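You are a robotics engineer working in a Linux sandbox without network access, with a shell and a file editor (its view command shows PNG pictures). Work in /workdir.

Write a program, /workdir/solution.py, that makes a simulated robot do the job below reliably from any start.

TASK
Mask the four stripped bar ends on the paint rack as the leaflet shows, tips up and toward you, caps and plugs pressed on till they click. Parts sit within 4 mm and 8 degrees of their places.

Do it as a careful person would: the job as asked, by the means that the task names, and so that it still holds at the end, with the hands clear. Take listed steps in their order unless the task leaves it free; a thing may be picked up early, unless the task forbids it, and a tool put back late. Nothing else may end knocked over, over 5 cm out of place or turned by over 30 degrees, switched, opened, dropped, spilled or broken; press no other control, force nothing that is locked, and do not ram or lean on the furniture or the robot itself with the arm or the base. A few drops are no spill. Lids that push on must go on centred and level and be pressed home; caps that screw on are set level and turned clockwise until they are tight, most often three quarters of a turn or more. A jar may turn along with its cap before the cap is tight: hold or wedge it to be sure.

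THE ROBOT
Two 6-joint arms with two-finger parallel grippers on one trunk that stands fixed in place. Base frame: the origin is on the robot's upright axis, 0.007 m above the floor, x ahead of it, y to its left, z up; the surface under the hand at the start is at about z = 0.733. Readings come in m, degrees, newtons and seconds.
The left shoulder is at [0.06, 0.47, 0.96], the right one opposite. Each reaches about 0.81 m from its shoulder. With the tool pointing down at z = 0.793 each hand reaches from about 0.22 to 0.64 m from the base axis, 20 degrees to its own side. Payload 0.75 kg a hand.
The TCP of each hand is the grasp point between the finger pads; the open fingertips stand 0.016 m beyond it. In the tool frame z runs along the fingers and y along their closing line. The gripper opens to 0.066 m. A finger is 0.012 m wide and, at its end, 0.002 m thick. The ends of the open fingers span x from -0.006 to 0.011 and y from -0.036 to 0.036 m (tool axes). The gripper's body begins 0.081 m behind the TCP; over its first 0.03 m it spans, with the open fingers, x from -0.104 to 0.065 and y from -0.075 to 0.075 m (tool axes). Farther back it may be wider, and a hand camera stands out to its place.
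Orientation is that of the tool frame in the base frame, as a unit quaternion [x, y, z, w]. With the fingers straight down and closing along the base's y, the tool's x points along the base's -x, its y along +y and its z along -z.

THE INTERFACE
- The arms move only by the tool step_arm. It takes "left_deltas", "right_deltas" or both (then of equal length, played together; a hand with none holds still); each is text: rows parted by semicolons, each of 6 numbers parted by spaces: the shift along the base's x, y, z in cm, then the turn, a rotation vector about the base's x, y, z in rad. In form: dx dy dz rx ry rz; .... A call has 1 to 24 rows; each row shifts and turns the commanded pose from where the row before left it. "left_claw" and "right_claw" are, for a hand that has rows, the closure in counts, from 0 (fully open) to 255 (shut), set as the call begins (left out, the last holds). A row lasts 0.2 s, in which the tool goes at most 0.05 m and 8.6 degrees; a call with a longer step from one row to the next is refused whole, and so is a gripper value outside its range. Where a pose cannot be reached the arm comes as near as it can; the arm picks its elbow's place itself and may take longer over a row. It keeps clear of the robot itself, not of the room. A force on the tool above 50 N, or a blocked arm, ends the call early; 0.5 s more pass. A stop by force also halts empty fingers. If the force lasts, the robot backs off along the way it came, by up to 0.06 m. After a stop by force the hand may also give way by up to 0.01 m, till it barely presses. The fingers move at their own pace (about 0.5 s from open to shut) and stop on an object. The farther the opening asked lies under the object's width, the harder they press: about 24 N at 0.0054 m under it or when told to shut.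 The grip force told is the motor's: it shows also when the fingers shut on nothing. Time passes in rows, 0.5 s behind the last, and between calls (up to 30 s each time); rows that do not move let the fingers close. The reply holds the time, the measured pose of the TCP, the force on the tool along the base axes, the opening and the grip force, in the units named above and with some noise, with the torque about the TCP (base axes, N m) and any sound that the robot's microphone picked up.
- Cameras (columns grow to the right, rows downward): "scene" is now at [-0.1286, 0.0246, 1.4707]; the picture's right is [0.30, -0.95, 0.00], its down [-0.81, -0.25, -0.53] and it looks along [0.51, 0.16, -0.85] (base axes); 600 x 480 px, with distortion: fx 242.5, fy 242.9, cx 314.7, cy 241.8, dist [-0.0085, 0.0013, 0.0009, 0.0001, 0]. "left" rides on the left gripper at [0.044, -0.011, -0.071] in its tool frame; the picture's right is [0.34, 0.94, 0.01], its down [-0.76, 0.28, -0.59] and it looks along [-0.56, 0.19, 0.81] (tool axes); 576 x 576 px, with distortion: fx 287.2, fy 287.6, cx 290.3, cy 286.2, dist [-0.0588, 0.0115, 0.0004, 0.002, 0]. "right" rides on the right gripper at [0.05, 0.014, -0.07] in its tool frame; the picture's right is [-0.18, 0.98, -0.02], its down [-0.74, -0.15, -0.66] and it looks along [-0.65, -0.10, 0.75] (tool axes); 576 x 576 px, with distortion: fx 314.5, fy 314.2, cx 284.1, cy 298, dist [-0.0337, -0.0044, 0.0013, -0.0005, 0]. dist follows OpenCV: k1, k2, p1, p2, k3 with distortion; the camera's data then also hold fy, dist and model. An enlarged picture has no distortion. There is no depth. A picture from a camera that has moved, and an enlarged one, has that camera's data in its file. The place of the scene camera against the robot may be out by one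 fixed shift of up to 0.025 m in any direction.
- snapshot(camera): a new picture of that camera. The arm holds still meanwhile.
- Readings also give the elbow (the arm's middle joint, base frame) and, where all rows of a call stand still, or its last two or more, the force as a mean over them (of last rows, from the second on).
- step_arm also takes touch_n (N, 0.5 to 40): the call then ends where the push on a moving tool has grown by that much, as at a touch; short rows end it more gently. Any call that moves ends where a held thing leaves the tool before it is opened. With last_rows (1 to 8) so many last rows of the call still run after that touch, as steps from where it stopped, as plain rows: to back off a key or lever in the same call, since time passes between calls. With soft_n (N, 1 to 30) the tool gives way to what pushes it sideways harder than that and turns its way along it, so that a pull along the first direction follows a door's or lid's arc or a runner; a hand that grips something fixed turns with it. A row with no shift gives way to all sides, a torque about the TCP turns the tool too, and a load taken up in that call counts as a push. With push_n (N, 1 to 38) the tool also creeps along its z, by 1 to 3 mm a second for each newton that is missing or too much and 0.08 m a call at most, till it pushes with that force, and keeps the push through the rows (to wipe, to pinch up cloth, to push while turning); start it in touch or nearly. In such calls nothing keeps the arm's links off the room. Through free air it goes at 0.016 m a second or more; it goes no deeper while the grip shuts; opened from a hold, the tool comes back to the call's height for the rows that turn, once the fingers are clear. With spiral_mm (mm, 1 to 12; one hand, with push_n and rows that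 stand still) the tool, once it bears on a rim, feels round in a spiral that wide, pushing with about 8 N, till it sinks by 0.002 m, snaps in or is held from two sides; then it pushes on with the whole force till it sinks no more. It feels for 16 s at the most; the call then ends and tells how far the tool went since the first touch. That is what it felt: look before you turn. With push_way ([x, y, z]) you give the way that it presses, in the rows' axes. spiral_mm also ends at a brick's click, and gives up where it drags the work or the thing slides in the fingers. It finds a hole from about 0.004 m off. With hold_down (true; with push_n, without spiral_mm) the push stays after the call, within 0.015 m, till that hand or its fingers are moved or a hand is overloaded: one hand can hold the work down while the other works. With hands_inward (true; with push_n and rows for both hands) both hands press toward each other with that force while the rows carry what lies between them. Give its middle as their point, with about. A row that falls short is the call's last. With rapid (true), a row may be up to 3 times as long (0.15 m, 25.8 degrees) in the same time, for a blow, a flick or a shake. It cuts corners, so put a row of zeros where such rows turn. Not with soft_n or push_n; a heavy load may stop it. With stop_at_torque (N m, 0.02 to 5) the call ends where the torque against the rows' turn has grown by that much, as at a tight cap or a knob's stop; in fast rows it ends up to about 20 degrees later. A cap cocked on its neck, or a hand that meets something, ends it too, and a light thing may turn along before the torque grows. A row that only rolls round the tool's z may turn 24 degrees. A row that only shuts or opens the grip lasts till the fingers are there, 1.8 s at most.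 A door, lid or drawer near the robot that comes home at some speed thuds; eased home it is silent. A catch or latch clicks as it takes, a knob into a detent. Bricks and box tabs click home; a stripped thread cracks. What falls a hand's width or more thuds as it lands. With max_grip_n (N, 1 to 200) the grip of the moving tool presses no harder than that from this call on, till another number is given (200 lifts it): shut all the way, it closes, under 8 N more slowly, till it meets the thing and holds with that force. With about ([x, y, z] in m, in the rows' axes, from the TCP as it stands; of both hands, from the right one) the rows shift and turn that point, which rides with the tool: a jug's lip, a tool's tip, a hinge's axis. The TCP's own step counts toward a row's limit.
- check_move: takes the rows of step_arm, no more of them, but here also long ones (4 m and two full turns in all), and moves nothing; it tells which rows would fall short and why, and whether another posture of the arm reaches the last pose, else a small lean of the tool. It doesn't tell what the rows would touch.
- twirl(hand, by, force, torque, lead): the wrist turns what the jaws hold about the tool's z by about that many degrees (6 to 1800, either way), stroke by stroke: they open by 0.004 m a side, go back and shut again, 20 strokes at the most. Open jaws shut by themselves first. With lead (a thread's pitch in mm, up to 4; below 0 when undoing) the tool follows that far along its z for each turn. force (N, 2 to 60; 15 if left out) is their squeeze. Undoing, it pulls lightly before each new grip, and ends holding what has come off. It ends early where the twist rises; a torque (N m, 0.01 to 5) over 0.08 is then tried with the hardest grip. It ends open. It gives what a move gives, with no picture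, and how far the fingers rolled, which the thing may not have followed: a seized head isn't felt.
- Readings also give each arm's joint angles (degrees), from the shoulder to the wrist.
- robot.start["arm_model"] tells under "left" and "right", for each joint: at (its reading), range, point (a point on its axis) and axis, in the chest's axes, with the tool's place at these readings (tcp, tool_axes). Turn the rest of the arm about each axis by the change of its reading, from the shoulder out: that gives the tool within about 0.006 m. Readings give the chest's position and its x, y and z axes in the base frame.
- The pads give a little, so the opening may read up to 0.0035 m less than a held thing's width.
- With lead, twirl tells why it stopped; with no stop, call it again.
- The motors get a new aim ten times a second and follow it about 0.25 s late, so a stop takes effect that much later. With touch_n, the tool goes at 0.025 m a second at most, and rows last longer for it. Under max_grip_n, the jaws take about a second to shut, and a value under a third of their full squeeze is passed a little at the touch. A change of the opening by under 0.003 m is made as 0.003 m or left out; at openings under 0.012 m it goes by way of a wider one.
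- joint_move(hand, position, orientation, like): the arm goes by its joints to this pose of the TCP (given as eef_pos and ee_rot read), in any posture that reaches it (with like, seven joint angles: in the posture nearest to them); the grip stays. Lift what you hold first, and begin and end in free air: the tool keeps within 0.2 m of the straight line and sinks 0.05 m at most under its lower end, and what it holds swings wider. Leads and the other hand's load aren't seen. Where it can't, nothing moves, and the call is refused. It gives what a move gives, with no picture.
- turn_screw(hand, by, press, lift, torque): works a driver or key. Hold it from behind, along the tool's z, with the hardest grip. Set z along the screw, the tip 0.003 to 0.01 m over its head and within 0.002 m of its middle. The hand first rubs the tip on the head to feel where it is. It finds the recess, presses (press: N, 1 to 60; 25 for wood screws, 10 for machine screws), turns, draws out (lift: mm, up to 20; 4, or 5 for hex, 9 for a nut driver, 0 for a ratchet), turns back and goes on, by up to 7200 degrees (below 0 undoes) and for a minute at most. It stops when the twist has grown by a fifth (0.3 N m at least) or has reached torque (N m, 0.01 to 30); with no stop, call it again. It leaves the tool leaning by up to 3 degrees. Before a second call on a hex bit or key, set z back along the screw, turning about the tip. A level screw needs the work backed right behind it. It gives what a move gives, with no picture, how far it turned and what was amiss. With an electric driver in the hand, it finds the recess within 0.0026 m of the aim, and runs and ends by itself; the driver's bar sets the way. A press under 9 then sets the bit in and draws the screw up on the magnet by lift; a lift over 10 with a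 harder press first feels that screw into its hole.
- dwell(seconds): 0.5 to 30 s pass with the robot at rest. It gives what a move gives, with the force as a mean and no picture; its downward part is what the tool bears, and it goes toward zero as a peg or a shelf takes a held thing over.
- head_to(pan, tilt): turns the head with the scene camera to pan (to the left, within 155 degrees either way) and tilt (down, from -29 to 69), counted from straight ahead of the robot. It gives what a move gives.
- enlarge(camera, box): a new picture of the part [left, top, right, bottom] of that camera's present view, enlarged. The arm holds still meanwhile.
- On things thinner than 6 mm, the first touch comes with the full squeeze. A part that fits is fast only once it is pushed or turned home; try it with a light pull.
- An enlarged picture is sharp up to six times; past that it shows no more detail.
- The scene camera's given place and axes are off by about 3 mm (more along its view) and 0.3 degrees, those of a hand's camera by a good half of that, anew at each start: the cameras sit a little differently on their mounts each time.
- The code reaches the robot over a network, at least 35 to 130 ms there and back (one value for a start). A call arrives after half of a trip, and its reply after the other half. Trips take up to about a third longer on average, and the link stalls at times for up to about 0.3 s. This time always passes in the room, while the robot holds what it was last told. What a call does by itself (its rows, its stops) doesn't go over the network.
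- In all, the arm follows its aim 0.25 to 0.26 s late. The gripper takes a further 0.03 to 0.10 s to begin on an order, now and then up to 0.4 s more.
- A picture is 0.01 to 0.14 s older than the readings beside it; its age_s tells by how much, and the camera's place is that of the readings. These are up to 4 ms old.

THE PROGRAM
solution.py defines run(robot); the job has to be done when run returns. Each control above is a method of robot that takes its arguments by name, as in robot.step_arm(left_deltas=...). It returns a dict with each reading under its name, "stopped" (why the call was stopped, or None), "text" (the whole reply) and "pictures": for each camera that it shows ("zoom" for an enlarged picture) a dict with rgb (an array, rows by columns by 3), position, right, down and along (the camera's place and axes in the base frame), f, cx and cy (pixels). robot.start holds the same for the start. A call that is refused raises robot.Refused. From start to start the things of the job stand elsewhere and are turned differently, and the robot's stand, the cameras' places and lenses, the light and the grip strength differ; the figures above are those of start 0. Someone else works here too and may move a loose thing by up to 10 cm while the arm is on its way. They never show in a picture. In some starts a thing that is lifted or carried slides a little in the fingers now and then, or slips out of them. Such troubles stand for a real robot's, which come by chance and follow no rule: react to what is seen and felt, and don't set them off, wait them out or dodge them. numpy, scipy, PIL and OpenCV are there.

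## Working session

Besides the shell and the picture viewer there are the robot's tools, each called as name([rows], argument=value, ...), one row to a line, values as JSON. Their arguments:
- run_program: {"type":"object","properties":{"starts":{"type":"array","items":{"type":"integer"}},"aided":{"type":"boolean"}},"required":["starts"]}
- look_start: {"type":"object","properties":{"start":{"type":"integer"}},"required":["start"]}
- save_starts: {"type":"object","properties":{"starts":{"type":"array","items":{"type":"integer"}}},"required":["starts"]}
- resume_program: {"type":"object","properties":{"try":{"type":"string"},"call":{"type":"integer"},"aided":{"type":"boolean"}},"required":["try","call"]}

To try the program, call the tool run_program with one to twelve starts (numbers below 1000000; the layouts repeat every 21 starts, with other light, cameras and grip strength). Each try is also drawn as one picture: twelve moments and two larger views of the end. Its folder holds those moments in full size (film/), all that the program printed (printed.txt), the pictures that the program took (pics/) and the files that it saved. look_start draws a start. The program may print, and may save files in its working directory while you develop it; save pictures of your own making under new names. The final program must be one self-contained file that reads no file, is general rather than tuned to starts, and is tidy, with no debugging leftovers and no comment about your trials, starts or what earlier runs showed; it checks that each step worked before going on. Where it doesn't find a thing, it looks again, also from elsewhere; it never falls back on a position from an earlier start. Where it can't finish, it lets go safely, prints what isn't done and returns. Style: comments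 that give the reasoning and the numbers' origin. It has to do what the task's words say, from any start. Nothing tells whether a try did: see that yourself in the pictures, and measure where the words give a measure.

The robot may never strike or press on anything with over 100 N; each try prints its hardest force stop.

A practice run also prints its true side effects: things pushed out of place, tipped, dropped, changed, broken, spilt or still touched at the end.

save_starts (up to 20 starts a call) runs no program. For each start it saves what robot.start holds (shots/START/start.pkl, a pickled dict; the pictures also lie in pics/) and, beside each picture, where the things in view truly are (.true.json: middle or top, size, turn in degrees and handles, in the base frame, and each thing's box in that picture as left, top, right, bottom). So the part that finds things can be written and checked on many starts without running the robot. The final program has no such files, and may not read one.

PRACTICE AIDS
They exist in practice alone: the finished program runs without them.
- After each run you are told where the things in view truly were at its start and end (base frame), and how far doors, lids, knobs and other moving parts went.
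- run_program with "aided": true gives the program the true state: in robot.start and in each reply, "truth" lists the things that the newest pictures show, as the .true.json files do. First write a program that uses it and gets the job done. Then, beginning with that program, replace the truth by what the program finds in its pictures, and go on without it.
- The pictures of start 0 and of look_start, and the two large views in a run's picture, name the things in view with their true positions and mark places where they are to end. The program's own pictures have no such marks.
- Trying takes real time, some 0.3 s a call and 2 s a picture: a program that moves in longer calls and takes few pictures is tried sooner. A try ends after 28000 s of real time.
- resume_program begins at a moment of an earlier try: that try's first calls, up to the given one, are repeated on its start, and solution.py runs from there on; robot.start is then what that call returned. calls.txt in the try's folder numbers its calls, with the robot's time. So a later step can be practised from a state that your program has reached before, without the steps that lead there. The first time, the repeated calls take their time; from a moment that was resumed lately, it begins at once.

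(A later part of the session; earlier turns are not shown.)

```bash
cd /workdir && cat src/b_shape.py src/c_robot.py src/d_picture.py
```

```text
# ---------------------------------------------------------------- shapes

def behind_hull(planes, eye, points):
    """Which points a convex body (rows n, d with n.x + d <= 0) hides from the eye."""
    start = points @ planes[:, :3].T + planes[:, 3]
    rate = (eye - points) @ planes[:, :3].T + 1e-12
    cut = -start / rate
    return np.where(rate < 0, cut, 0).max(1, initial=0) < np.where(rate > 0, cut, 1).min(1, initial=1)


class Shape:
    """A thing's edges, and the tubes and blocks that can hide them. Built in mm, kept in m."""

    def __init__(self, spacing=2.5):
        self.spacing = spacing
        self.edges = np.zeros((0, 7))  # point, tangent, radius (> 0: a cylinder's outline)
        self.tubes = np.zeros((0, 9))  # start, axis, length, outer and inner radius
        self.blocks = []
        self.skin = np.zeros((0, 3))   # surface points, 2 mm apart at most

    def _edge(self, points, tangents, radius=0.0):
        rows = np.c_[points * MM, tangents + 0 * points, np.full(len(points), radius * MM)]
        self.edges = np.vstack([self.edges, rows])

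    def line(self, a, b, radius=0.0):
        a, b = np.array(a, float), np.array(b, float)
        n = max(1, round(np.linalg.norm(b - a) / self.spacing))
        self._edge(a + np.outer((np.arange(n) + .5) / n, b - a), unit(b - a), radius)
        return self

    def circles(self, *radius_height, origin=(0, 0, 0), axis=EZ):
        across = np.cross(EY, axis)
        for radius, height in radius_height:
            n = max(12, round(2 * np.pi * radius / self.spacing))
            angle = (np.arange(n) + .5)[:, None] * 2 * np.pi / n
            out = np.cos(angle) * across + np.sin(angle) * EY
            self._edge(origin + height * axis + radius * out, np.cross(axis, out))
        return self

    def tube(self, low, high, outer, inner=0.0, origin=(0, 0, 0), axis=EZ, outline=True):
        a, b = origin + low * axis, origin + high * axis
        if outline:
            self.line(a, b, outer).line(b, a, outer)
        # A little undersize, so that a body doesn't hide its own edges.
        sizes = [high - low - .2, outer - .1, inner and inner + .1]
        self.tubes = np.vstack([self.tubes, np.r_[(a + .1 * axis) * MM, axis, np.array(sizes) * MM]])
        rings = [(outer, h) for h in steps(low, high, 2)]
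        for radius, height in rings + [(r, h) for r in steps(inner, outer, 2)[:-1] for h in (low, high)]:
            angle = steps(0, 2 * np.pi, 2 / max(radius, .1))[1:, None]
            out = np.cos(angle) * np.cross(EY, axis) + np.sin(angle) * EY
            self.skin = np.vstack([self.skin, (origin + height * axis + radius * out) * MM])
        return self

    def block(self, half_x, half_y, height):
        corners = np.array([[1, 1, 0], [-1, 1, 0], [-1, -1, 0], [1, -1, 0]]) * [half_x, half_y, 0]
        for a, b in zip(corners, np.roll(corners, 1, 0)):
            self.line(a + height * EZ, b + height * EZ)  # the bottom edges are lost in shadow
        offsets = (.1 - np.array([half_x, half_y, height, half_x, half_y, 0])) * MM
        self.blocks.append(np.c_[np.vstack([np.eye(3), -np.eye(3)]), offsets])
        top = [(x, y, height) for x in steps(-half_x, half_x, 2) for y in steps(-half_y, half_y, 2)]
        self.skin = np.vstack([self.skin, np.array(top) * MM])
        return self

    def contains(self, points):
        start, axis = self.tubes[:, :3], self.tubes[:, 3:6]
        length, outer, inner = self.tubes[:, 6:].T
        along = points @ axis.T - (start * axis).sum(1)
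        off_axis = ((points[:, None] - start) ** 2).sum(2) - along ** 2
        inside = ((along > 0) & (along < length) & (off_axis >= inner ** 2) & (off_axis < outer ** 2)).any(1)
        for planes in self.blocks:
            inside |= (points @ planes[:, :3].T + planes[:, 3] < 0).all(1)
        return inside

    def hides(self, eye, points):
        """Which points this shape hides from the eye (all in the shape's frame)."""
        start, axis = self.tubes[:, :3], self.tubes[:, 3:6]
        length, outer, inner = self.tubes[:, 6:].T
        ray = eye - points
        along = points @ axis.T - (start * axis).sum(1)
        rate = ray @ axis.T + 1e-12
        a = (ray * ray).sum(1)[:, None] - rate ** 2 + 1e-12
        b = (points * ray).sum(1)[:, None] - ray @ start.T - along * rate
        c = ((points[:, None] - start) ** 2).sum(2) - along ** 2
        nearest, miss = -b / a, c - b * b / a
        in_wall = np.sqrt(np.maximum(outer ** 2 - miss, 0) / a)
        in_bore = np.sqrt(np.maximum(inner ** 2 - miss, 0) / a)
        ends = -along / rate, (length - along) / rate
        enter = np.maximum(np.maximum(np.minimum(*ends), nearest - in_wall), 0)
        leave = np.minimum(np.minimum(np.maximum(*ends), nearest + in_wall), 1)
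        hidden = ((enter < leave) & ((enter < nearest - in_bore) | (leave > nearest + in_bore))).any(1)
        for planes in self.blocks:
            hidden |= behind_hull(planes, eye, points)
        return hidden

    def edge_points(self, eye):
        points, tangents, radius = self.edges[:, :3], self.edges[:, 3:6], self.edges[:, 6:]
        toward = eye - points
        toward -= tangents * (toward * tangents).sum(1, keepdims=True)
        cos = np.minimum(radius / np.linalg.norm(toward, axis=1, keepdims=True), 1)
        toward = unit(toward)
        return points + radius * (cos * toward + np.sqrt(1 - cos ** 2) * np.cross(tangents, toward))

    def outline(self, eye):
        """Points and tangents of the edges that show from the eye."""
        points = self.edge_points(eye)
        shown = ~self.hides(eye, points)
        return points[shown], self.edges[shown, 3:6]


# Typical sizes in mm, measured on close-up pictures. Each part's origin is the middle of the end
# that goes first onto its seat, with z up. Their common scale is estimated anew each time.
BOARDS = {"rack": (31.1, 122.2, 15.5), "holder": (17.6, 88.2, 14.0)}  # half depth, half width, height
PIN_PITCH, PIN_HEIGHT = 60.8, 26.3
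SHOULDER, SPINDLE_HEIGHT, COLLAR_HEIGHT, RING_HEIGHT = 28.8, 70.3, 8.55, 22.8
CAP_HEIGHT, CAP_DEPTH, PLUG_HEIGHT, STEM, PLUG_PITCH = 15.7, 8.3, 26.4, 10.7, 45.1
TUBE_RADIUS, TUBE_HEIGHT, BEND_START, BEND_RADIUS, BEND, TIP_LENGTH = 10.8, 11.6, 68.5, 39.0, 40 * DEG, 25.0
HOLE_FLOOR = 4.8  # a plug in its holder stands this high over the table
TIP_AXIS = np.array([np.cos(BEND), 0, np.sin(BEND)])
ORDER = ("spindle", "collar", "bar", "cap", "plug")  # the leaflet's steps 2 to 6
CLICKING = ("cap", "plug")
# How far each kind slides along its seat from first touch to home.
TRAVEL = {"spindle": PIN_HEIGHT - 1.5, "collar": SPINDLE_HEIGHT - SHOULDER, "cap": CAP_DEPTH, "plug": STEM,
          "bar": SPINDLE_HEIGHT - SHOULDER - COLLAR_HEIGHT}


def on_bend(angle):
    return np.array([BEND_START + BEND_RADIUS * np.sin(angle), 0, TUBE_HEIGHT + BEND_RADIUS * (1 - np.cos(angle))])


def pin_foot(number):
    return np.array([0, (number - 1.5) * PIN_PITCH, BOARDS["rack"][2]])


def make_shapes():
    spindle = Shape().circles((13.6, 0), (13.6, SHOULDER), (10.55, SHOULDER), (10.55, 68.2), (8.8, SPINDLE_HEIGHT))
    spindle.tube(0, SHOULDER, 13.6).tube(SHOULDER, 68.2, 10.55).tube(67, SPINDLE_HEIGHT, 8.8, outline=False)

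    collar = Shape().circles((16, .2), (16, 8.35), (11.9, COLLAR_HEIGHT), (11, 7.6), (11, .95), (11.9, 0))
    collar.tube(.2, 8.35, 16, 11.9).tube(.95, 7.6, 16, 11, outline=False)

    cap = Shape().circles((11.7, 0), (16.05, 0), (16.05, 13.6), (14.6, CAP_HEIGHT))
    cap.tube(0, 13.6, 16.05, 11.7).tube(CAP_DEPTH, CAP_HEIGHT, 14.6, outline=False)

    plug = Shape(2).circles((6.2, 0), (8.2, 1.9), (8.2, STEM), (10.85, STEM), (10.85, 24.9), (9.4, PLUG_HEIGHT))
    plug.tube(1.9, STEM, 8.2).tube(STEM, 24.9, 10.85)
    plug.tube(0, 3, 6.2, outline=False).tube(24, PLUG_HEIGHT, 9.4, outline=False)

    bar = Shape(3).circles((16, 0), (16, RING_HEIGHT), (10.95, RING_HEIGHT), (10.95, 0))
    bar.tube(0, RING_HEIGHT, 16, 10.95).tube(14, BEND_START, TUBE_RADIUS, origin=TUBE_HEIGHT * EZ, axis=EX)
    bar.tube(3, RING_HEIGHT - 3, 5.5, origin=-18 * EX, outline=False)  # the clamp's ears
    bend = [on_bend(angle) for angle in np.linspace(0, BEND, 5)]
    for a, b in zip(bend, bend[1:]):
        bar.tube(0, np.linalg.norm(b - a), TUBE_RADIUS, origin=a, axis=unit(b - a))
    bar.tube(0, TIP_LENGTH, TUBE_RADIUS, origin=bend[-1], axis=TIP_AXIS)
    bar.spacing = 1.6  # the mouth is what a plug is aimed by
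    bar.circles((TUBE_RADIUS, TIP_LENGTH), (8.55, TIP_LENGTH), origin=bend[-1], axis=TIP_AXIS)

    rack = Shape(7).block(*BOARDS["rack"])
    rack.spacing = 2.5
    for number in range(4):
        rack.tube(0, PIN_HEIGHT - 1.5, 3.9, origin=pin_foot(number))
        rack.circles((3.9, PIN_HEIGHT - 1.5), (2.4, PIN_HEIGHT), origin=pin_foot(number))

    holder = Shape(5).block(*BOARDS["holder"])
    return dict(spindle=spindle, collar=collar, bar=bar, cap=cap, plug=plug, rack=rack, holder=holder)


SHAPES = make_shapes()
CAP_BORE = Shape(1.5).circles((11.3, 0))


# ---------------------------------------------------------------- the robot's body

# Link lengths and ranges are those of robot.start["arm_model"]. Of the seven readings the third
# never moves, and the left arm counts three of the others the other way round.
SIDES = ("left", "right")
SHOULDERS = {"left": np.array([.06, .47, .96]), "right": np.array([.06, -.47, .96])}
MIRROR = {"left": np.array([-1, 1, 1, -1, 1, -1]), "right": np.ones(6)}
UPPER_ARM, FOREARM, HAND = np.array([.0595, 0, .3]), .3, .2
JOINT_LOW = np.array([-175, -104, 2, -175, -105, -175]) * DEG
JOINT_HIGH = np.array([175, 70, 178, 175, 126, 175]) * DEG
WIDEST = .066
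# The front top edge (x, z) of the shelf that the arms stand on. The robot keeps its hands 41 mm from it.
SHELF, SHELF_GAP = np.array([.12, .83]), .048


def arm_pose(side, q):
    """The tool's pose at these joint angles, and its twist per joint (6 x 6)."""
    waist = rot(EZ * q[0])
    elbow = SHOULDERS[side] + waist @ rot(EY * q[1]) @ UPPER_ARM
    forearm = waist @ rot(EY * (q[1] + q[2])) @ rot(EZ * q[3])
    wrist = elbow + FOREARM * forearm[:, 2]
    R = forearm @ rot(EY * q[4]) @ rot(EZ * q[5])
    tcp = wrist + HAND * R[:, 2]
    axes = np.array([EZ, waist[:, 1], waist[:, 1], forearm[:, 2], forearm[:, 1], R[:, 2]])
    points = np.array([SHOULDERS[side], SHOULDERS[side], elbow, wrist, wrist, wrist])
    return frame(tcp, R), np.c_[np.cross(axes, tcp - points), axes].T


def arm_joints(side, tools, roll_near=0.0):
    """Joint angles (..., 6) for tool poses (..., 4, 4), elbow up; nan where out of reach.

    Of the wrist's two solutions, this is the one whose forearm roll is nearer to roll_near.
    """
    wrist = tools[..., :3, 3] - HAND * tools[..., :3, 2] - SHOULDERS[side]
    waist, out, up = heading(wrist), np.hypot(wrist[..., 0], wrist[..., 1]), wrist[..., 2]
    upper, crank = np.linalg.norm(UPPER_ARM), np.arctan2(UPPER_ARM[0], UPPER_ARM[2])
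    cos = (out ** 2 + up ** 2 - upper ** 2 - FOREARM ** 2) / (2 * upper * FOREARM)
    bend = np.arccos(np.where(abs(cos) < 1, cos, np.nan))
    pitch = np.arctan2(out, up) - np.arctan2(FOREARM * np.sin(bend), upper + FOREARM * cos) + bend
    cw, sw, cp, sp = np.cos(waist), np.sin(waist), np.cos(pitch), np.sin(pitch)
    forearm = np.stack([cw * cp, sw * cp, -sp, -sw, cw, 0 * cw, cw * sp, sw * sp, cp], -1)
    M = forearm.reshape(np.shape(waist) + (3, 3)) @ tools[..., :3, :3]
    sign = np.where(M[..., 0, 2] * np.cos(roll_near) + M[..., 1, 2] * np.sin(roll_near) < 0, -1, 1)
    return np.stack([waist, pitch - bend - crank, bend + crank,
                     np.arctan2(sign * M[..., 1, 2], sign * M[..., 0, 2]),
                     sign * np.arccos(np.clip(M[..., 2, 2], -1, 1)),
                     np.arctan2(sign * M[..., 2, 1], -sign * M[..., 2, 0])], -1)


def refined_joints(side, q, tool):
    """Joint readings come in tenths of a degree, a mm at the tool; the tool's pose is told finer."""
    T, J = arm_pose(side, q)
    weight = 1 / np.repeat([.1 * MM, .1 * DEG], 3)
    A = J * weight[:, None]
    return q + np.linalg.solve(A.T @ A + np.eye(6) / (.1 * DEG) ** 2, A.T @ (weight * twist_between(T, tool)))


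def read_joints(reply, side):
    q = np.array(reply[side + "_joint angles"])[[0, 1, 3, 4, 5, 6]] * DEG * MIRROR[side]
    tool = frame(reply[side + "_eef_pos"], Rotation.from_quat(reply[side + "_ee_rot"]).as_matrix())
    return refined_joints(side, q, tool)


# One finger as a convex body, in mm in the tool frame, with y counted from its pad. This and the
# boxes of the hand (x, y and z ranges) were read off pictures of one hand taken by the other.
FINGER_CORNERS = MM * np.array([(x, y, z) for z, xs, ys in (
    (15.7, (-2.5, 10), (0, 2)), (-35, (-20, 20), (5, 25)), (-55, (-26, 31), (7, 28)), (-75, (-19, 22), (7, 28)))
    for x in xs for y in ys])
FINGER = ConvexHull(FINGER_CORNERS)
HAND_BOXES = MM * np.array([
    [(-36, 31), (-77, 77), (-110, -75)],    # finger rail
    [(-60, 35), (-35, 35), (-200, -110)],   # motor and wrist
    [(-113, -60), (-25, 25), (-138, -93)],  # unused camera on the back of the hand
])


def behind_fingers(opening, eye, points):
    """Which points the two fingers hide from the eye (tool frame)."""
    pad = EY * opening / 2
    return (behind_hull(FINGER.equations, eye - pad, points - pad)
            | behind_hull(FINGER.equations, eye * [1, -1, 1] - pad, points * [1, -1, 1] - pad))


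# ---------------------------------------------------------------- pictures

def edge_field(image):
    """Direction of the colour edge at each pixel, as (cos, sin) of twice its normal's angle.

    The length saturates toward 1 from about 2.5 grey levels a pixel, a few times the grain,
    so that faint and strong edges count alike and clutter averages out to zero.
    """
    smooth = cv2.GaussianBlur(image.astype(np.float32), (0, 0), .8)
    gx = cv2.Sobel(smooth, -1, 1, 0, scale=1 / 8)
    gy = cv2.Sobel(smooth, -1, 0, 1, scale=1 / 8)
    xx, yy, xy = (cv2.transform(g, np.ones((1, 3))) for g in (gx * gx, gy * gy, gx * gy))
    norm = xx + yy + 3 * 2.5 ** 2
    return (xx - yy) / norm, 2 * xy / norm


def sample(image, pixels):
    """Image values at pixel positions of any shape (..., 2)."""
    grid = pixels.reshape(len(pixels), -1, 2).astype(np.float32)
    values = cv2.remap(image, grid, None, cv2.INTER_LINEAR, borderMode=cv2.BORDER_REPLICATE)
    return values.reshape(pixels.shape[:-1] + image.shape[2:])


def peaks(scores, floor, apart):
    """Local maxima above floor as (score, column, row), best first."""
    top = cv2.dilate(scores, np.ones((2 * apart + 1,) * 2))
    rows, columns = np.nonzero((scores >= top) & (scores > floor))
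    return sorted(zip(scores[rows, columns], columns, rows), reverse=True)


def merit_of(quality, count, owner):
    """A longer outline counts for more; all the more in a search, where a fit could hide behind other things."""
    return quality * count ** (.6 if owner and not owner.known else .25)


def told_pose(data):
    """A camera's pose as the robot tells it (x right, y down, z along the view)."""
    u, _, vt = np.linalg.svd(np.c_[data["right"], data["down"], data["along"]])
    return frame(data["position"], u @ vt)


class Picture:
    """An undistorted picture. Poses in here are a shape's pose in the camera's frame,
    with lengths divided by the things' common scale, which one picture cannot tell."""

    def __init__(self, camera, data):
        self.camera = camera
        self.rgb = np.ascontiguousarray(data["rgb"], np.uint8)
        self.smooth = cv2.GaussianBlur(self.rgb, (0, 0), .8)
        self.f = data["f"]
        self.centre = np.array([data["cx"], data["cy"]]) - .5  # counted from the first pixel's middle
        self.size = np.array(self.rgb.shape[1::-1])
        self.told = told_pose(data)
        self.covers = []  # what may hide things: owner, corners in the picture, test of points

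    def project(self, points):
        return self.f * points[..., :2] / np.maximum(points[..., 2:], 1e-3) + self.centre

    def inside(self, pixels, border=4):
        return ((pixels > border) & (pixels < self.size - 1 - border)).all(-1)

    def shows(self, points, owner=None):
        """Which points (camera's frame) are in the picture and hidden by no other thing."""
        pixels = self.project(points)
        shown = self.inside(pixels) & (points[:, 2] > .01)
        for other, low, high, hides in self.covers:
            near = shown & ((pixels > low) & (pixels < high)).all(1)
            if other is not owner and near.any():
                shown[near] = ~hides(points[near])
        return shown

    def outline(self, shape, pose, owner=None):
        """Visible edge points (shape's frame), their pixels and their normals in the picture."""
        points, tangents = shape.outline(inverse(pose)[:3, 3])
        placed = apply(pose, points)
        shown = np.flatnonzero(self.shows(placed, owner))
        if owner and not owner.known:
            # A circle seen edge on piles its points on one line. In a search, any straight edge would pass for it.
            cells = np.round(placed[shown, :2] / placed[shown, 2:] * pose[2, 3] / (2.4 * MM))
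            shown = shown[np.unique(cells @ [1, 1e4], return_index=True)[1]]
        pixels = self.project(placed[shown])
        run = unit(self.project(placed[shown] + 1e-4 * tangents[shown] @ pose[:3, :3].T) - pixels)
        return points[shown], pixels, run[:, ::-1] * [1, -1]

    def shift_scores(self, pixels, normals, reach, pixels_per_mm):
        """How well an outline agrees with the picture's edges for each shift up to `reach` pixels.

        Works at 2 pixels a mm at most, where the models' small errors don't matter.
        Returns the scores and the size of their cells in pixels.
        """
        step = max(1.0, pixels_per_mm / 2)
        cells = int(reach / step) + 1
        origin = pixels.min(0) - (cells + 4) * step
        at = np.round((pixels - origin) / step).astype(int)
        source = self.rgb if step < 2 else cv2.blur(self.rgb, (int(step) | 1,) * 2)
        patch = cv2.warpAffine(source, np.c_[np.eye(2) * step, origin], tuple(map(int, at.max(0) + cells + 5)),
                               flags=cv2.INTER_LINEAR | cv2.WARP_INVERSE_MAP, borderMode=cv2.BORDER_REPLICATE)
        cos, sin = edge_field(patch)
        scores = np.zeros((2 * cells + 1,) * 2, np.float32)
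        for (u, v), (nx, ny) in zip(at.tolist(), normals.tolist()):
            window = slice(v - cells, v + cells + 1), slice(u - cells, u + cells + 1)
            scores += (nx * nx - ny * ny) * cos[window] + 2 * nx * ny * sin[window]
        return scores / len(at), step

    def nearest_edges(self, pixels, normals, reach, width):
        """Offset along each normal to the likeliest edge within reach, and that edge's clearness (0..1)."""
        offsets = np.arange(-int(reach) - 2, int(reach) + 3.0)
        along = np.linspace(-width, width, 5)[:, None] * (normals[:, None, None, ::-1] * [1, -1])
        strip = sample(self.smooth, pixels[:, None, None] + offsets[:, None, None] * normals[:, None, None] + along)
        profile = strip.mean(2)
        slope = np.linalg.norm(profile[:, 2:] - profile[:, :-2], axis=2) / 2
        before, here, after = slope[:, :-2], slope[:, 1:-1], slope[:, 2:]
        offsets = offsets[2:-2]
        merit = ((here >= before) & (here > after)) * np.sqrt(here) * np.exp(-(offsets / reach) ** 2)
        pick = np.arange(len(pixels)), merit.argmax(1)
        before, here, after = before[pick], here[pick], after[pick]
        fraction = np.clip((after - before) / np.maximum(4 * here - 2 * before - 2 * after, 1e-6), -.5, .5)
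        return offsets[pick[1]] + fraction, (merit[pick] > 0) * here ** 2 / (here ** 2 + 2.5 ** 2)

    def fit(self, shape, pose, freedom, owner=None):
        """Pull a nearly right pose onto the picture's edges; freedom is the covariance of its twist."""
        total = np.zeros(6)
        for slack in (2.2, 1.6, 1.2, 1.0, 1.0):
            points, pixels, normals = self.outline(shape, pose, owner)
            if len(points) < 12:
                return None
            placed = apply(pose, points)
            per_mm = self.f * MM / placed[:, 2].mean()
            # Edges scatter by about 0.4 pixels, and the models are good to about 0.1 mm.
            sigma = np.hypot(.4, .1 * per_mm)
            offset, clear = self.nearest_edges(pixels, normals, 3.5 * sigma * slack, max(1.0, per_mm))
            pull = np.c_[normals * self.f, -(normals * (pixels - self.centre)).sum(1)] / placed[:, 2:]
            A = np.c_[pull, np.cross(placed - pose[:3, 3], pull)] / sigma
            offset /= sigma
            step = np.zeros(6)
            for soft in (3.0, 2.0, 1.5):
                weight = clear / (1 + ((offset - A @ step) / (soft * slack)) ** 2) ** 2
                information = A.T @ (A * weight[:, None])
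                step = np.linalg.solve(np.eye(6) + freedom @ information, freedom @ A.T @ (weight * offset) - total)
            total += step
            pose = nudged(pose, step)
        left = offset - A @ step
        quality = np.mean(clear * np.exp(-(left / 1.5) ** 2 / 2))
        return Sighting(pose, information, A.T @ (weight * left), quality, merit_of(quality, len(points), owner), placed.mean(0))

    def best_fit(self, shape, poses, reach, freedom, owner=None, tries=3):
        """The best fit from several rough poses, each of which may be off by `reach` across the view."""
        starts, best = [], None
        for choice, pose in enumerate(poses):
            points, pixels, normals = self.outline(shape, pose, owner)
            if len(points) >= 20:
                depth = apply(pose, points)[:, 2].mean()
                scores, step = self.shift_scores(pixels, normals, reach * self.f / depth, MM * self.f / depth)
                _, score, _, cell = cv2.minMaxLoc(scores)
                shift = (np.array(cell) - len(scores) // 2) * step * depth / self.f
                starts.append((merit_of(score, len(points), owner), choice, shifted(pose, np.r_[shift, 0])))
        for _, choice, pose in sorted(starts, reverse=True)[:tries]:
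            sighting = self.fit(shape, pose, freedom, owner)
            if sighting and not (best and best.merit >= sighting.merit):
                best, sighting.choice = sighting, choice
        return best


class Sighting:
    """A shape's fitted pose in one picture, with how firmly the picture holds each direction."""

    def __init__(self, pose, information, pull, quality, merit, middle):
        self.pose, self.merit = pose, merit
        self.quality = quality  # the share of its outline that lies on edges
        self.choice = 0         # which of the rough poses it was fitted from
        # Shading and blur shift all edges of an outline together, which no number of points
        # averages out: about 0.1 mm across the view, 0.7 % in distance and 0.5 degrees.
        bias = spread(.1, .5)
        bias[:3, :3] += np.outer(middle, middle) * .007 ** 2 + np.eye(3) * (middle @ middle) * 2e-4 ** 2
        carry = lever(pose[:3, 3] - middle)
        damping = np.linalg.inv(np.eye(6) + information @ carry @ bias @ carry.T)
        information = damping @ information
        self.root = np.linalg.cholesky((information + information.T) / 2 + np.eye(6)).T
        self.rest = np.linalg.solve(self.root.T, damping @ pull)

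    def misfit(self, pose):
        """How far a pose is from what was seen, in standard deviations (6 numbers)."""
        return self.rest - self.root @ twist_between(self.pose, pose)
```

```bash
cd /workdir && cat src/e_world.py
```

```text
# ---------------------------------------------------------------- what is known

class Thing:
    def __init__(self, kind, slot):
        self.kind, self.shape, self.slot = kind, SHAPES[kind], slot
        self.turn = np.eye(3)  # the orientation that its slot's small turn is counted from
        self.hand = None       # the side that holds it; its slot is then in that tool's frame
        self.seat = None       # the number of the pin that it is mounted over
        self.home = False      # seen to be all the way on
        self.known = False
        self.last_place = np.zeros(2)  # where it was when it went missing


class World:
    """One Kalman filter over the arms' and cameras' errors and the poses of all things.

    The true tool lies degrees away from its reading, but nearly all of that is a fixed offset of
    each joint, which pictures of known things reveal. The rest, the "wobble", is remembered only
    as long as the hand stays near the same place.
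    """
    OFFSETS = {"left": slice(0, 6), "right": slice(6, 12)}
    WOBBLE = {"left": slice(12, 18), "right": slice(18, 24)}
    MOUNT = {"left": slice(24, 30), "right": slice(30, 36), "scene": slice(36, 42)}
    TABLE, SCALE = 42, 43
    WOBBLE_SPREAD = spread(.5, .12)

    def __init__(self, start):
        kinds = ["rack", "holder"] + 4 * list(ORDER)
        self.things = [Thing(kind, slice(44 + 6 * i, 50 + 6 * i)) for i, kind in enumerate(kinds)]
        self.rack, self.holder = self.things[:2]
        self.joints, self.opening, self.squeeze, self.last_look = {}, {}, {}, {}
        self.at_pin, self.snaps, self.pops = None, Counter(), Counter()  # sounds, by the pin being worked at
        self.read(start)
        self.mounts = {side: inverse(arm_pose(side, self.joints[side])[0]) @ told_pose(start["pictures"][side])
                       for side in SIDES}  # each hand camera's pose in its tool's frame, as told
        self.x = np.zeros(44 + 6 * len(kinds))
        self.x[[self.TABLE, self.SCALE]] = .74, 1.01
        self.P = np.zeros((len(self.x),) * 2)
        # The spreads are a little wider than the errors that the robot's description names.
        for side in SIDES:
            self.loosen(self.OFFSETS[side], np.diag(np.array([.8, .5, .5, 2.5, 1.5, 2]) * DEG) ** 2)
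            self.loosen(self.WOBBLE[side], self.WOBBLE_SPREAD)
            self.loosen(self.MOUNT[side], spread(1.6, .2))
        self.loosen(self.MOUNT["scene"], spread(14, 1.2))
        self.P[self.TABLE, self.TABLE], self.P[self.SCALE, self.SCALE] = .012 ** 2, .06 ** 2

    @property
    def table(self):
        return self.x[self.TABLE]

    @property
    def scale(self):
        return self.x[self.SCALE]

    def known(self, kind=None):
        return [thing for thing in self.things if thing.known and kind in (None, thing.kind)]

    def missing(self, kind):
        return [thing for thing in self.things if thing.kind == kind and not thing.known]

    def lose(self, thing):
        thing.known, thing.last_place = False, self.pose(thing)[:2, 3]

    def held(self, side):
        return next((thing for thing in self.known() if thing.hand == side), None)

    def read(self, reply):
        for side in SIDES:
            self.joints[side] = read_joints(reply, side)
            self.opening[side], self.squeeze[side] = reply[side + "_grip_width"], reply[side + "_gripper_force"]
        self.hear(reply)

    def hear(self, reply):
        """A cap or plug snaps as it takes, and pops if it comes loose again."""
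        heard = str(reply.get("heard"))
        self.snaps[self.at_pin] += heard.count("snap") + heard.count("click")
        self.pops[self.at_pin] += heard.count("pop")

    def clicks_owed(self, number):
        """How many of the cap and plug over this pin are not known to be fast."""
        return sum(bool(self.mounted(kind, number)) for kind in CLICKING) - self.snaps[number] + self.pops[number]

    def loosen(self, slot, covariance):
        self.P[slot, slot] += covariance

    # Each of the next four returns a pose and its twist per entry of the state.

    def tool(self, side):
        T, per_joint = arm_pose(side, self.joints[side] + self.x[self.OFFSETS[side]])
        J = np.zeros((6, len(self.x)))
        J[:, self.OFFSETS[side]], J[:, self.WOBBLE[side]] = per_joint, np.eye(6)
        return nudged(T, self.x[self.WOBBLE[side]]), J

    def _carried(self, side, local, slot):
        tool, J = self.tool(side) if side else (np.eye(4), np.zeros((6, len(self.x))))
        T = tool @ nudged(local, self.x[slot])
        J = lever(T[:3, 3] - tool[:3, 3]) @ J
        J[:, slot] = both(tool)
        return T, J

    def camera(self, picture):
        name = picture.camera
        if name == "scene":
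            return self._carried(None, picture.told, self.MOUNT[name])
        return self._carried(name, self.mounts[name], self.MOUNT[name])

    def locate(self, thing):
        return self._carried(thing.hand, frame(R=thing.turn), thing.slot)

    def pose(self, thing):
        return self.locate(thing)[0]

    def skin(self, shape, pose):
        return apply(pose, shape.skin * self.scale)

    def _relative(self, viewer, thing):
        (A, JA), (B, JB) = viewer, self.locate(thing)
        return inverse(A) @ B, both(A.T) @ (JB - lever(B[:3, 3] - A[:3, 3]) @ JA)

    def expected(self, picture, thing):
        """The thing's pose as the picture should show it, and its twist per entry of the state."""
        T, J = self._relative(self.camera(picture), thing)
        T[:3, 3] /= self.scale
        J[:3, self.SCALE] -= T[:3, 3]
        J[:3] /= self.scale
        return T, J

    def to_picture(self, picture, pose):
        T = inverse(self.camera(picture)[0]) @ pose
        return frame(T[:3, 3] / self.scale, T[:3, :3])

    def from_picture(self, picture, pose):
        return self.camera(picture)[0] @ frame(pose[:3, 3] * self.scale, pose[:3, :3])

    def mounted(self, kind, number):
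        return next((thing for thing in self.known(kind) if thing.seat == number), None)

    def is_covered(self, thing):
        """Whether another part is mounted on top of this one."""
        return (thing.seat is not None and thing.kind not in CLICKING
                and any(self.mounted(kind, thing.seat) for kind in ORDER[ORDER.index(thing.kind) + 1:]))

    def loose(self, kind):
        return [thing for thing in self.known(kind) if thing.seat is None]

    def open_seats(self, kind):
        return [number for number in range(4) if not self.mounted(kind, number)]

    def seat_on(self, kind, number):
        """What a part is mounted on, and its pose in that thing's frame (unscaled)."""
        if kind == "spindle":
            return self.rack, frame((pin_foot(number) + (PIN_HEIGHT - TRAVEL[kind]) * EZ) * MM)
        if kind == "plug":
            home = on_bend(BEND) + (TIP_LENGTH - STEM) * TIP_AXIS
            return self.mounted("bar", number), frame(home * MM, rot(EY * (np.pi / 2 - BEND)))
        return self.mounted("spindle", number), frame(EZ * (SPINDLE_HEIGHT - TRAVEL[kind]) * MM, rot(EZ * np.pi))

    def seat(self, kind, number):
        """A part's pose when it is home. What isn't mounted yet is taken to be in its place."""
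        base, local = self.seat_on(kind, number)
        under = self.pose(base) if base else self.seat("bar" if kind == "plug" else "spindle", number)
        pose = under @ frame(local[:3, 3] * self.scale, local[:3, :3])
        # A bar end is square to the rack, whichever way its spindle is turned.
        return spun(pose, self.pose(self.rack) @ local) if kind == "bar" else pose

    def proud(self, thing):
        """How far a mounted part is short of home."""
        return (inverse(self.seat(thing.kind, thing.seat)) @ self.pose(thing))[2, 3]

    def is_cocked(self, thing, degrees):
        return angle_between(self.pose(thing)[:3, 2], self.seat(thing.kind, thing.seat)[:3, 2]) > degrees * DEG

    def skew(self, bar):
        """The angle by which a mounted bar end is off square. Once it is plugged, the plug's place tells it best."""
        plug, back = self.mounted("plug", bar.seat), inverse(self.seat("bar", bar.seat))
        return heading((back @ self.pose(plug))[:3, 3] if plug and plug.home else (back @ self.pose(bar))[:3, 0])

    def _put(self, thing, pose, J, noise, hand=None):
        """Forget where the thing was. J tells what its new pose depends on."""
        linked = J @ self.P
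        self.P[thing.slot], self.P[:, thing.slot] = linked, linked.T
        self.P[thing.slot, thing.slot] = linked @ J.T + noise
        self.x[thing.slot] = np.r_[pose[:3, 3], 0, 0, 0]
        thing.turn, thing.hand, thing.seat, thing.home, thing.known = pose[:3, :3].copy(), hand, None, False, True

    def put_on_table(self, thing, pose, doubt=30.0, lies_flat=True):
        J = np.zeros((6, len(self.x)))
        J[2, self.TABLE] = 1
        lift, tilt = (.2, .3) if lies_flat else (3, 6)
        self._put(thing, pose, J, spread([doubt, doubt, lift], [tilt, tilt, 3]))

    def put_on(self, thing, base, local, noise):
        """The thing sits on another, at `local` (unscaled) in that one's frame."""
        T, J = self.locate(base)
        arm = T[:3, :3] @ local[:3, 3]
        J = lever(arm * self.scale) @ J
        J[:3, self.SCALE] += arm
        self._put(thing, frame(T[:3, 3] + arm * self.scale, (T @ local)[:3, :3]), J, noise)

    def put_in_hand(self, thing, side, held, noise):
        """The pads centre and square the thing; along them it stays where it was seen."""
        J = self._relative(self.tool(side), thing)[1]
        self._put(thing, held, J * np.array([1, 0, 1, 0, 1, 0])[:, None], noise, side)

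    def put_on_seat(self, thing, number, pose):
        """The part is on its seat, at about this pose. All these fits have some play."""
        base = self.seat_on(thing.kind, number)[0]
        local = inverse(self.pose(base)) @ pose
        cocked = angle_between(pose[:3, 2], self.seat(thing.kind, number)[:3, 2]) > 5 * DEG
        noise = spread(2, 5) if cocked else spread([.4, .4, 2], [1.5, 1.5, 3])
        self.put_on(thing, base, frame(local[:3, 3] / self.scale, local[:3, :3]), both(pose) @ noise @ both(pose).T)
        thing.seat = number

    def swing(self, number, angle):
        """What is mounted over a pin was turned about it."""
        pivot = self.seat("bar", number)
        for thing in self.known():
            if thing.seat == number:
                pose = pivot @ frame(R=rot(EZ * angle)) @ inverse(pivot) @ self.pose(thing)
                self.x[thing.slot], thing.turn = np.r_[pose[:3, 3], 0, 0, 0], pose[:3, :3]

    def jostle(self, number):
        """What is mounted over a pin was touched: it may have rocked in its play and swung round."""
        pivot = self.seat("bar", number)[:3, 3]
        J = np.zeros((len(self.x), 6))
        for thing in self.known():
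            if thing.seat == number:
                J[thing.slot] = lever(self.pose(thing)[:3, 3] - pivot)
                self.loosen(thing.slot, spread(.3, .7))
        self.P += J @ spread(.3, [.8, .8, 3]) @ J.T

    def prepare(self, picture):
        """Let the wobble fade by the way gone since the last picture, and note what hides what."""
        side, picture.covers = picture.camera, []
        if side != "scene":
            way = twist_between(self.last_look.get(side, np.eye(4)), picture.told)
            keep = np.exp(-np.linalg.norm(way / np.repeat([.15, 30 * DEG], 3)) - .02)
            self.last_look[side], slot = picture.told, self.WOBBLE[side]
            self.x[slot] *= keep
            self.P[slot] *= keep
            self.P[:, slot] *= keep
            self.loosen(slot, (1 - keep ** 2) * self.WOBBLE_SPREAD)
            mount, opening = nudged(self.mounts[side], self.x[self.MOUNT[side]]), self.opening[side]
            picture.covers.append((side, 0, picture.size,
                                   lambda points: behind_fingers(opening, mount[:3, 3], apply(mount, points))))
        for thing in self.known():
            self.add_cover(picture, thing)

    def add_cover(self, picture, thing):
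        pose = self.expected(picture, thing)[0]
        pixels, back = picture.project(apply(pose, thing.shape.skin[::5])), inverse(pose)
        if picture.inside(pixels).any():
            picture.covers.append((thing, pixels.min(0) - 8, pixels.max(0) + 8,
                                   lambda points: thing.shape.hides(back[:3, 3], apply(back, points))))

    def absorb(self, picture, sightings):
        """Update the state from {thing: sighting}; returns those that agree with all the rest."""
        if not sightings:
            return {}
        before = self.x.copy()
        weights = np.ones(len(sightings))
        for _ in range(4):
            rows = [(sighting, *self.expected(picture, thing)) for thing, sighting in sightings.items()]
            H = np.vstack([sighting.root @ J for sighting, _, J in rows])
            misfit = np.concatenate([sighting.misfit(T) for sighting, T, _ in rows]) + H @ (self.x - before)
            HP = H @ self.P
            gain = np.linalg.solve(HP @ H.T + np.diag(np.repeat(1 / weights, 6)), HP).T
            self.x = before + gain @ misfit
            squares = ((misfit - H @ (self.x - before)).reshape(-1, 6) ** 2).sum(1)
            weights = 1 / (1 + (squares / 25) ** 2)
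        self.P -= gain @ HP
        self.P = (self.P + self.P.T) / 2
        return {thing: sighting for (thing, sighting), square in zip(sightings.items(), squares) if square < 80}

    def preview(self, side, q):
        """How the bearings of the things that a hand would see from these joint angles depend on the state."""
        now, self.joints[side] = self.joints[side], q
        camera, mount = self._carried(side, self.mounts[side], self.MOUNT[side]), self.mounts[side]
        self.joints[side] = now
        things = self.known()
        places = apply(inverse(camera[0]), np.array([self.x[thing.slot][:3] for thing in things]))
        shown = ((places[:, 2] < .38) & (abs(places[:, :2]).max(1) < .75 * places[:, 2])
                 & ~behind_fingers(self.opening[side], mount[:3, 3], apply(mount, places)))
        return np.vstack([np.zeros((0, len(self.x)))] + [
            np.c_[np.eye(2), -places[i, :2] / places[i, 2]] @ self._relative(camera, things[i])[1][:3] / places[i, 2]
            for i in np.flatnonzero(shown)])

    def observe(self, picture, things):
        """Look for things where they are expected and learn from them; returns {thing: sighting}.

        While the camera's pose is vague only the small, round things match. They settle it, and a
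        second round gets the long ones.
        """
        seen = self.absorb(picture, self.match(picture, things))
        if seen:
            seen.update(self.absorb(picture, self.match(picture, [t for t in things if t not in seen])))
        return seen

    def recognise(self, picture):
        """Learn from a picture whose camera's pose is vague; returns whether it could be made out.

        A row of like things also matches when shifted by one. But then under half of all that is in
        view shows, against nine in ten with a true match. The next try leaves out what had matched.
        """
        x, P, things = self.x.copy(), self.P.copy(), self.known()
        for _ in range(3):
            first = self.absorb(picture, self.match(picture, things))
            self.prepare(picture)
            rest = [thing for thing in self.known() if thing not in first]
            seen = {**first, **self.observe(picture, rest)}
            missed = [thing for thing in rest if thing not in seen and self.in_view(picture, thing)]
            if len(seen) >= max(4, 3 * len(missed)):
                return True
            self.x, self.P, things = x.copy(), P.copy(), [thing for thing in things if thing not in first]
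            self.prepare(picture)
        return False

    def sight(self, picture, thing, poses, reach, freedom=spread(2, 3), floor=.45):
        """The best fit to a thing that is near one of these poses, if its quality is over the floor."""
        poses = [self.to_picture(picture, pose) for pose in poses]
        sighting = picture.best_fit(thing.shape, poses, reach, freedom, thing, tries=4 + len(poses) // 50)
        if (sighting and sighting.quality > floor and shows_colour(picture, thing, sighting.pose)
                and (thing.known or not is_double(picture, thing.kind, sighting.pose))):
            return sighting
        return None

    def in_view(self, picture, thing):
        """The thing's expected outline, if enough of it shows to know it by."""
        pose = self.expected(picture, thing)[0]
        if any(cover[0] is thing for cover in picture.covers) and picture.f * MM > .65 * pose[2, 3]:
            outline = picture.outline(thing.shape, pose, thing)
            if len(outline[0]) >= max(22, .1 * len(thing.shape.edges)):
                return outline
        return None

    def match(self, picture, things):
        entries, options, rows, noise = [], [], [], []
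        for thing in things:
            outline = self.in_view(picture, thing)
            if outline is None:
                continue
            (points, pixels, normals), (pose, J) = outline, self.expected(picture, thing)
            middle = apply(pose, points).mean(0)
            per_m = picture.f / middle[2]
            row = per_m * np.c_[np.eye(2), -middle[:2] / middle[2]] @ (lever(middle - pose[:3, 3]) @ J)[:3]
            reach = 3.5 * np.sqrt(np.diag(row @ self.P @ row.T).max()) + 2 * MM * per_m
            scores, step = picture.shift_scores(pixels, normals, min(reach, 90), MM * per_m)
            found = np.array(peaks(scores, .2, 2)[:6])
            if len(found):
                # A true outline scores 0.4 to 0.9 and clutter up to about 0.25.
                worth = 30 * (found[:, 0] - .15) * min(1, len(points) / 70) ** .5
                options.append(np.c_[worth, (found[:, 1:] - len(scores) // 2) * step])
                noise.append(np.linalg.inv(normals.T @ normals / len(normals) + .01 * np.eye(2)) * step ** 2)
                entries.append((thing, pose, J, per_m))
                rows.append(row)
        if not entries:
            return {}
        H = np.vstack(rows)
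        S = H @ self.P @ H.T + block_diag(*noise)
        shifts = consistent_shifts(options, S, noise)
        if not shifts:
            return {}
        used = np.ravel([(2 * i, 2 * i + 1) for i in shifts])
        gain = np.linalg.solve(S[np.ix_(used, used)], H[used] @ self.P).T
        change, P = gain @ np.concatenate(list(shifts.values())), self.P - gain @ H[used] @ self.P
        sightings = {}
        for i, shift in shifts.items():
            thing, pose, J, per_m = entries[i]
            start = shifted(nudged(pose, J @ change), np.r_[shift - rows[i] @ change, 0] / per_m)
            sighting = picture.fit(thing.shape, start, 2 * J @ P @ J.T + spread(.5, .7), thing)
            if sighting and sighting.quality > .33:
                sightings[thing] = sighting
        return sightings


def consistent_shifts(options, S, noise):
    """Choose at most one shift per thing, so that together they are likeliest.

    options holds rows (worth, du, dv) for each thing, S the joint covariance of all shifts.
    Each of the best rows is tried as a seed and then grown by whatever fits it best.
    """
    def grow(seed):
        mean, cov, chosen, total, offers = np.zeros(len(S)), S, {}, 0.0, seed
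        while offers:
            gains = []
            for i, rows in offers.items():
                pair = slice(2 * i, 2 * i + 2)
                off, own = rows[:, 1:] - mean[pair], cov[pair, pair]
                gain = rows[:, 0] - (np.sum(off @ np.linalg.inv(own) * off, 1)
                                     + np.log(np.linalg.det(own) / np.linalg.det(noise[i]))) / 2
                gains.append((gain.max(), i, gain.argmax()))
            gain, i, row = max(gains)
            if gain < 0:
                break
            pair, total, chosen[i] = slice(2 * i, 2 * i + 2), total + gain, offers[i][row, 1:]
            share = cov[:, pair] @ np.linalg.inv(cov[pair, pair])
            mean, cov = mean + share @ (chosen[i] - mean[pair]), cov - share @ cov[pair]
            offers = {j: rows for j, rows in enumerate(options) if j not in chosen}
        return total, chosen

    seeds = sorted(((row[0], i, j) for i, rows in enumerate(options) for j, row in enumerate(rows)), reverse=True)
    return max((grow({i: options[i][j:j + 1]}) for _, i, j in seeds[:8]), key=lambda result: result[0])[1]
```

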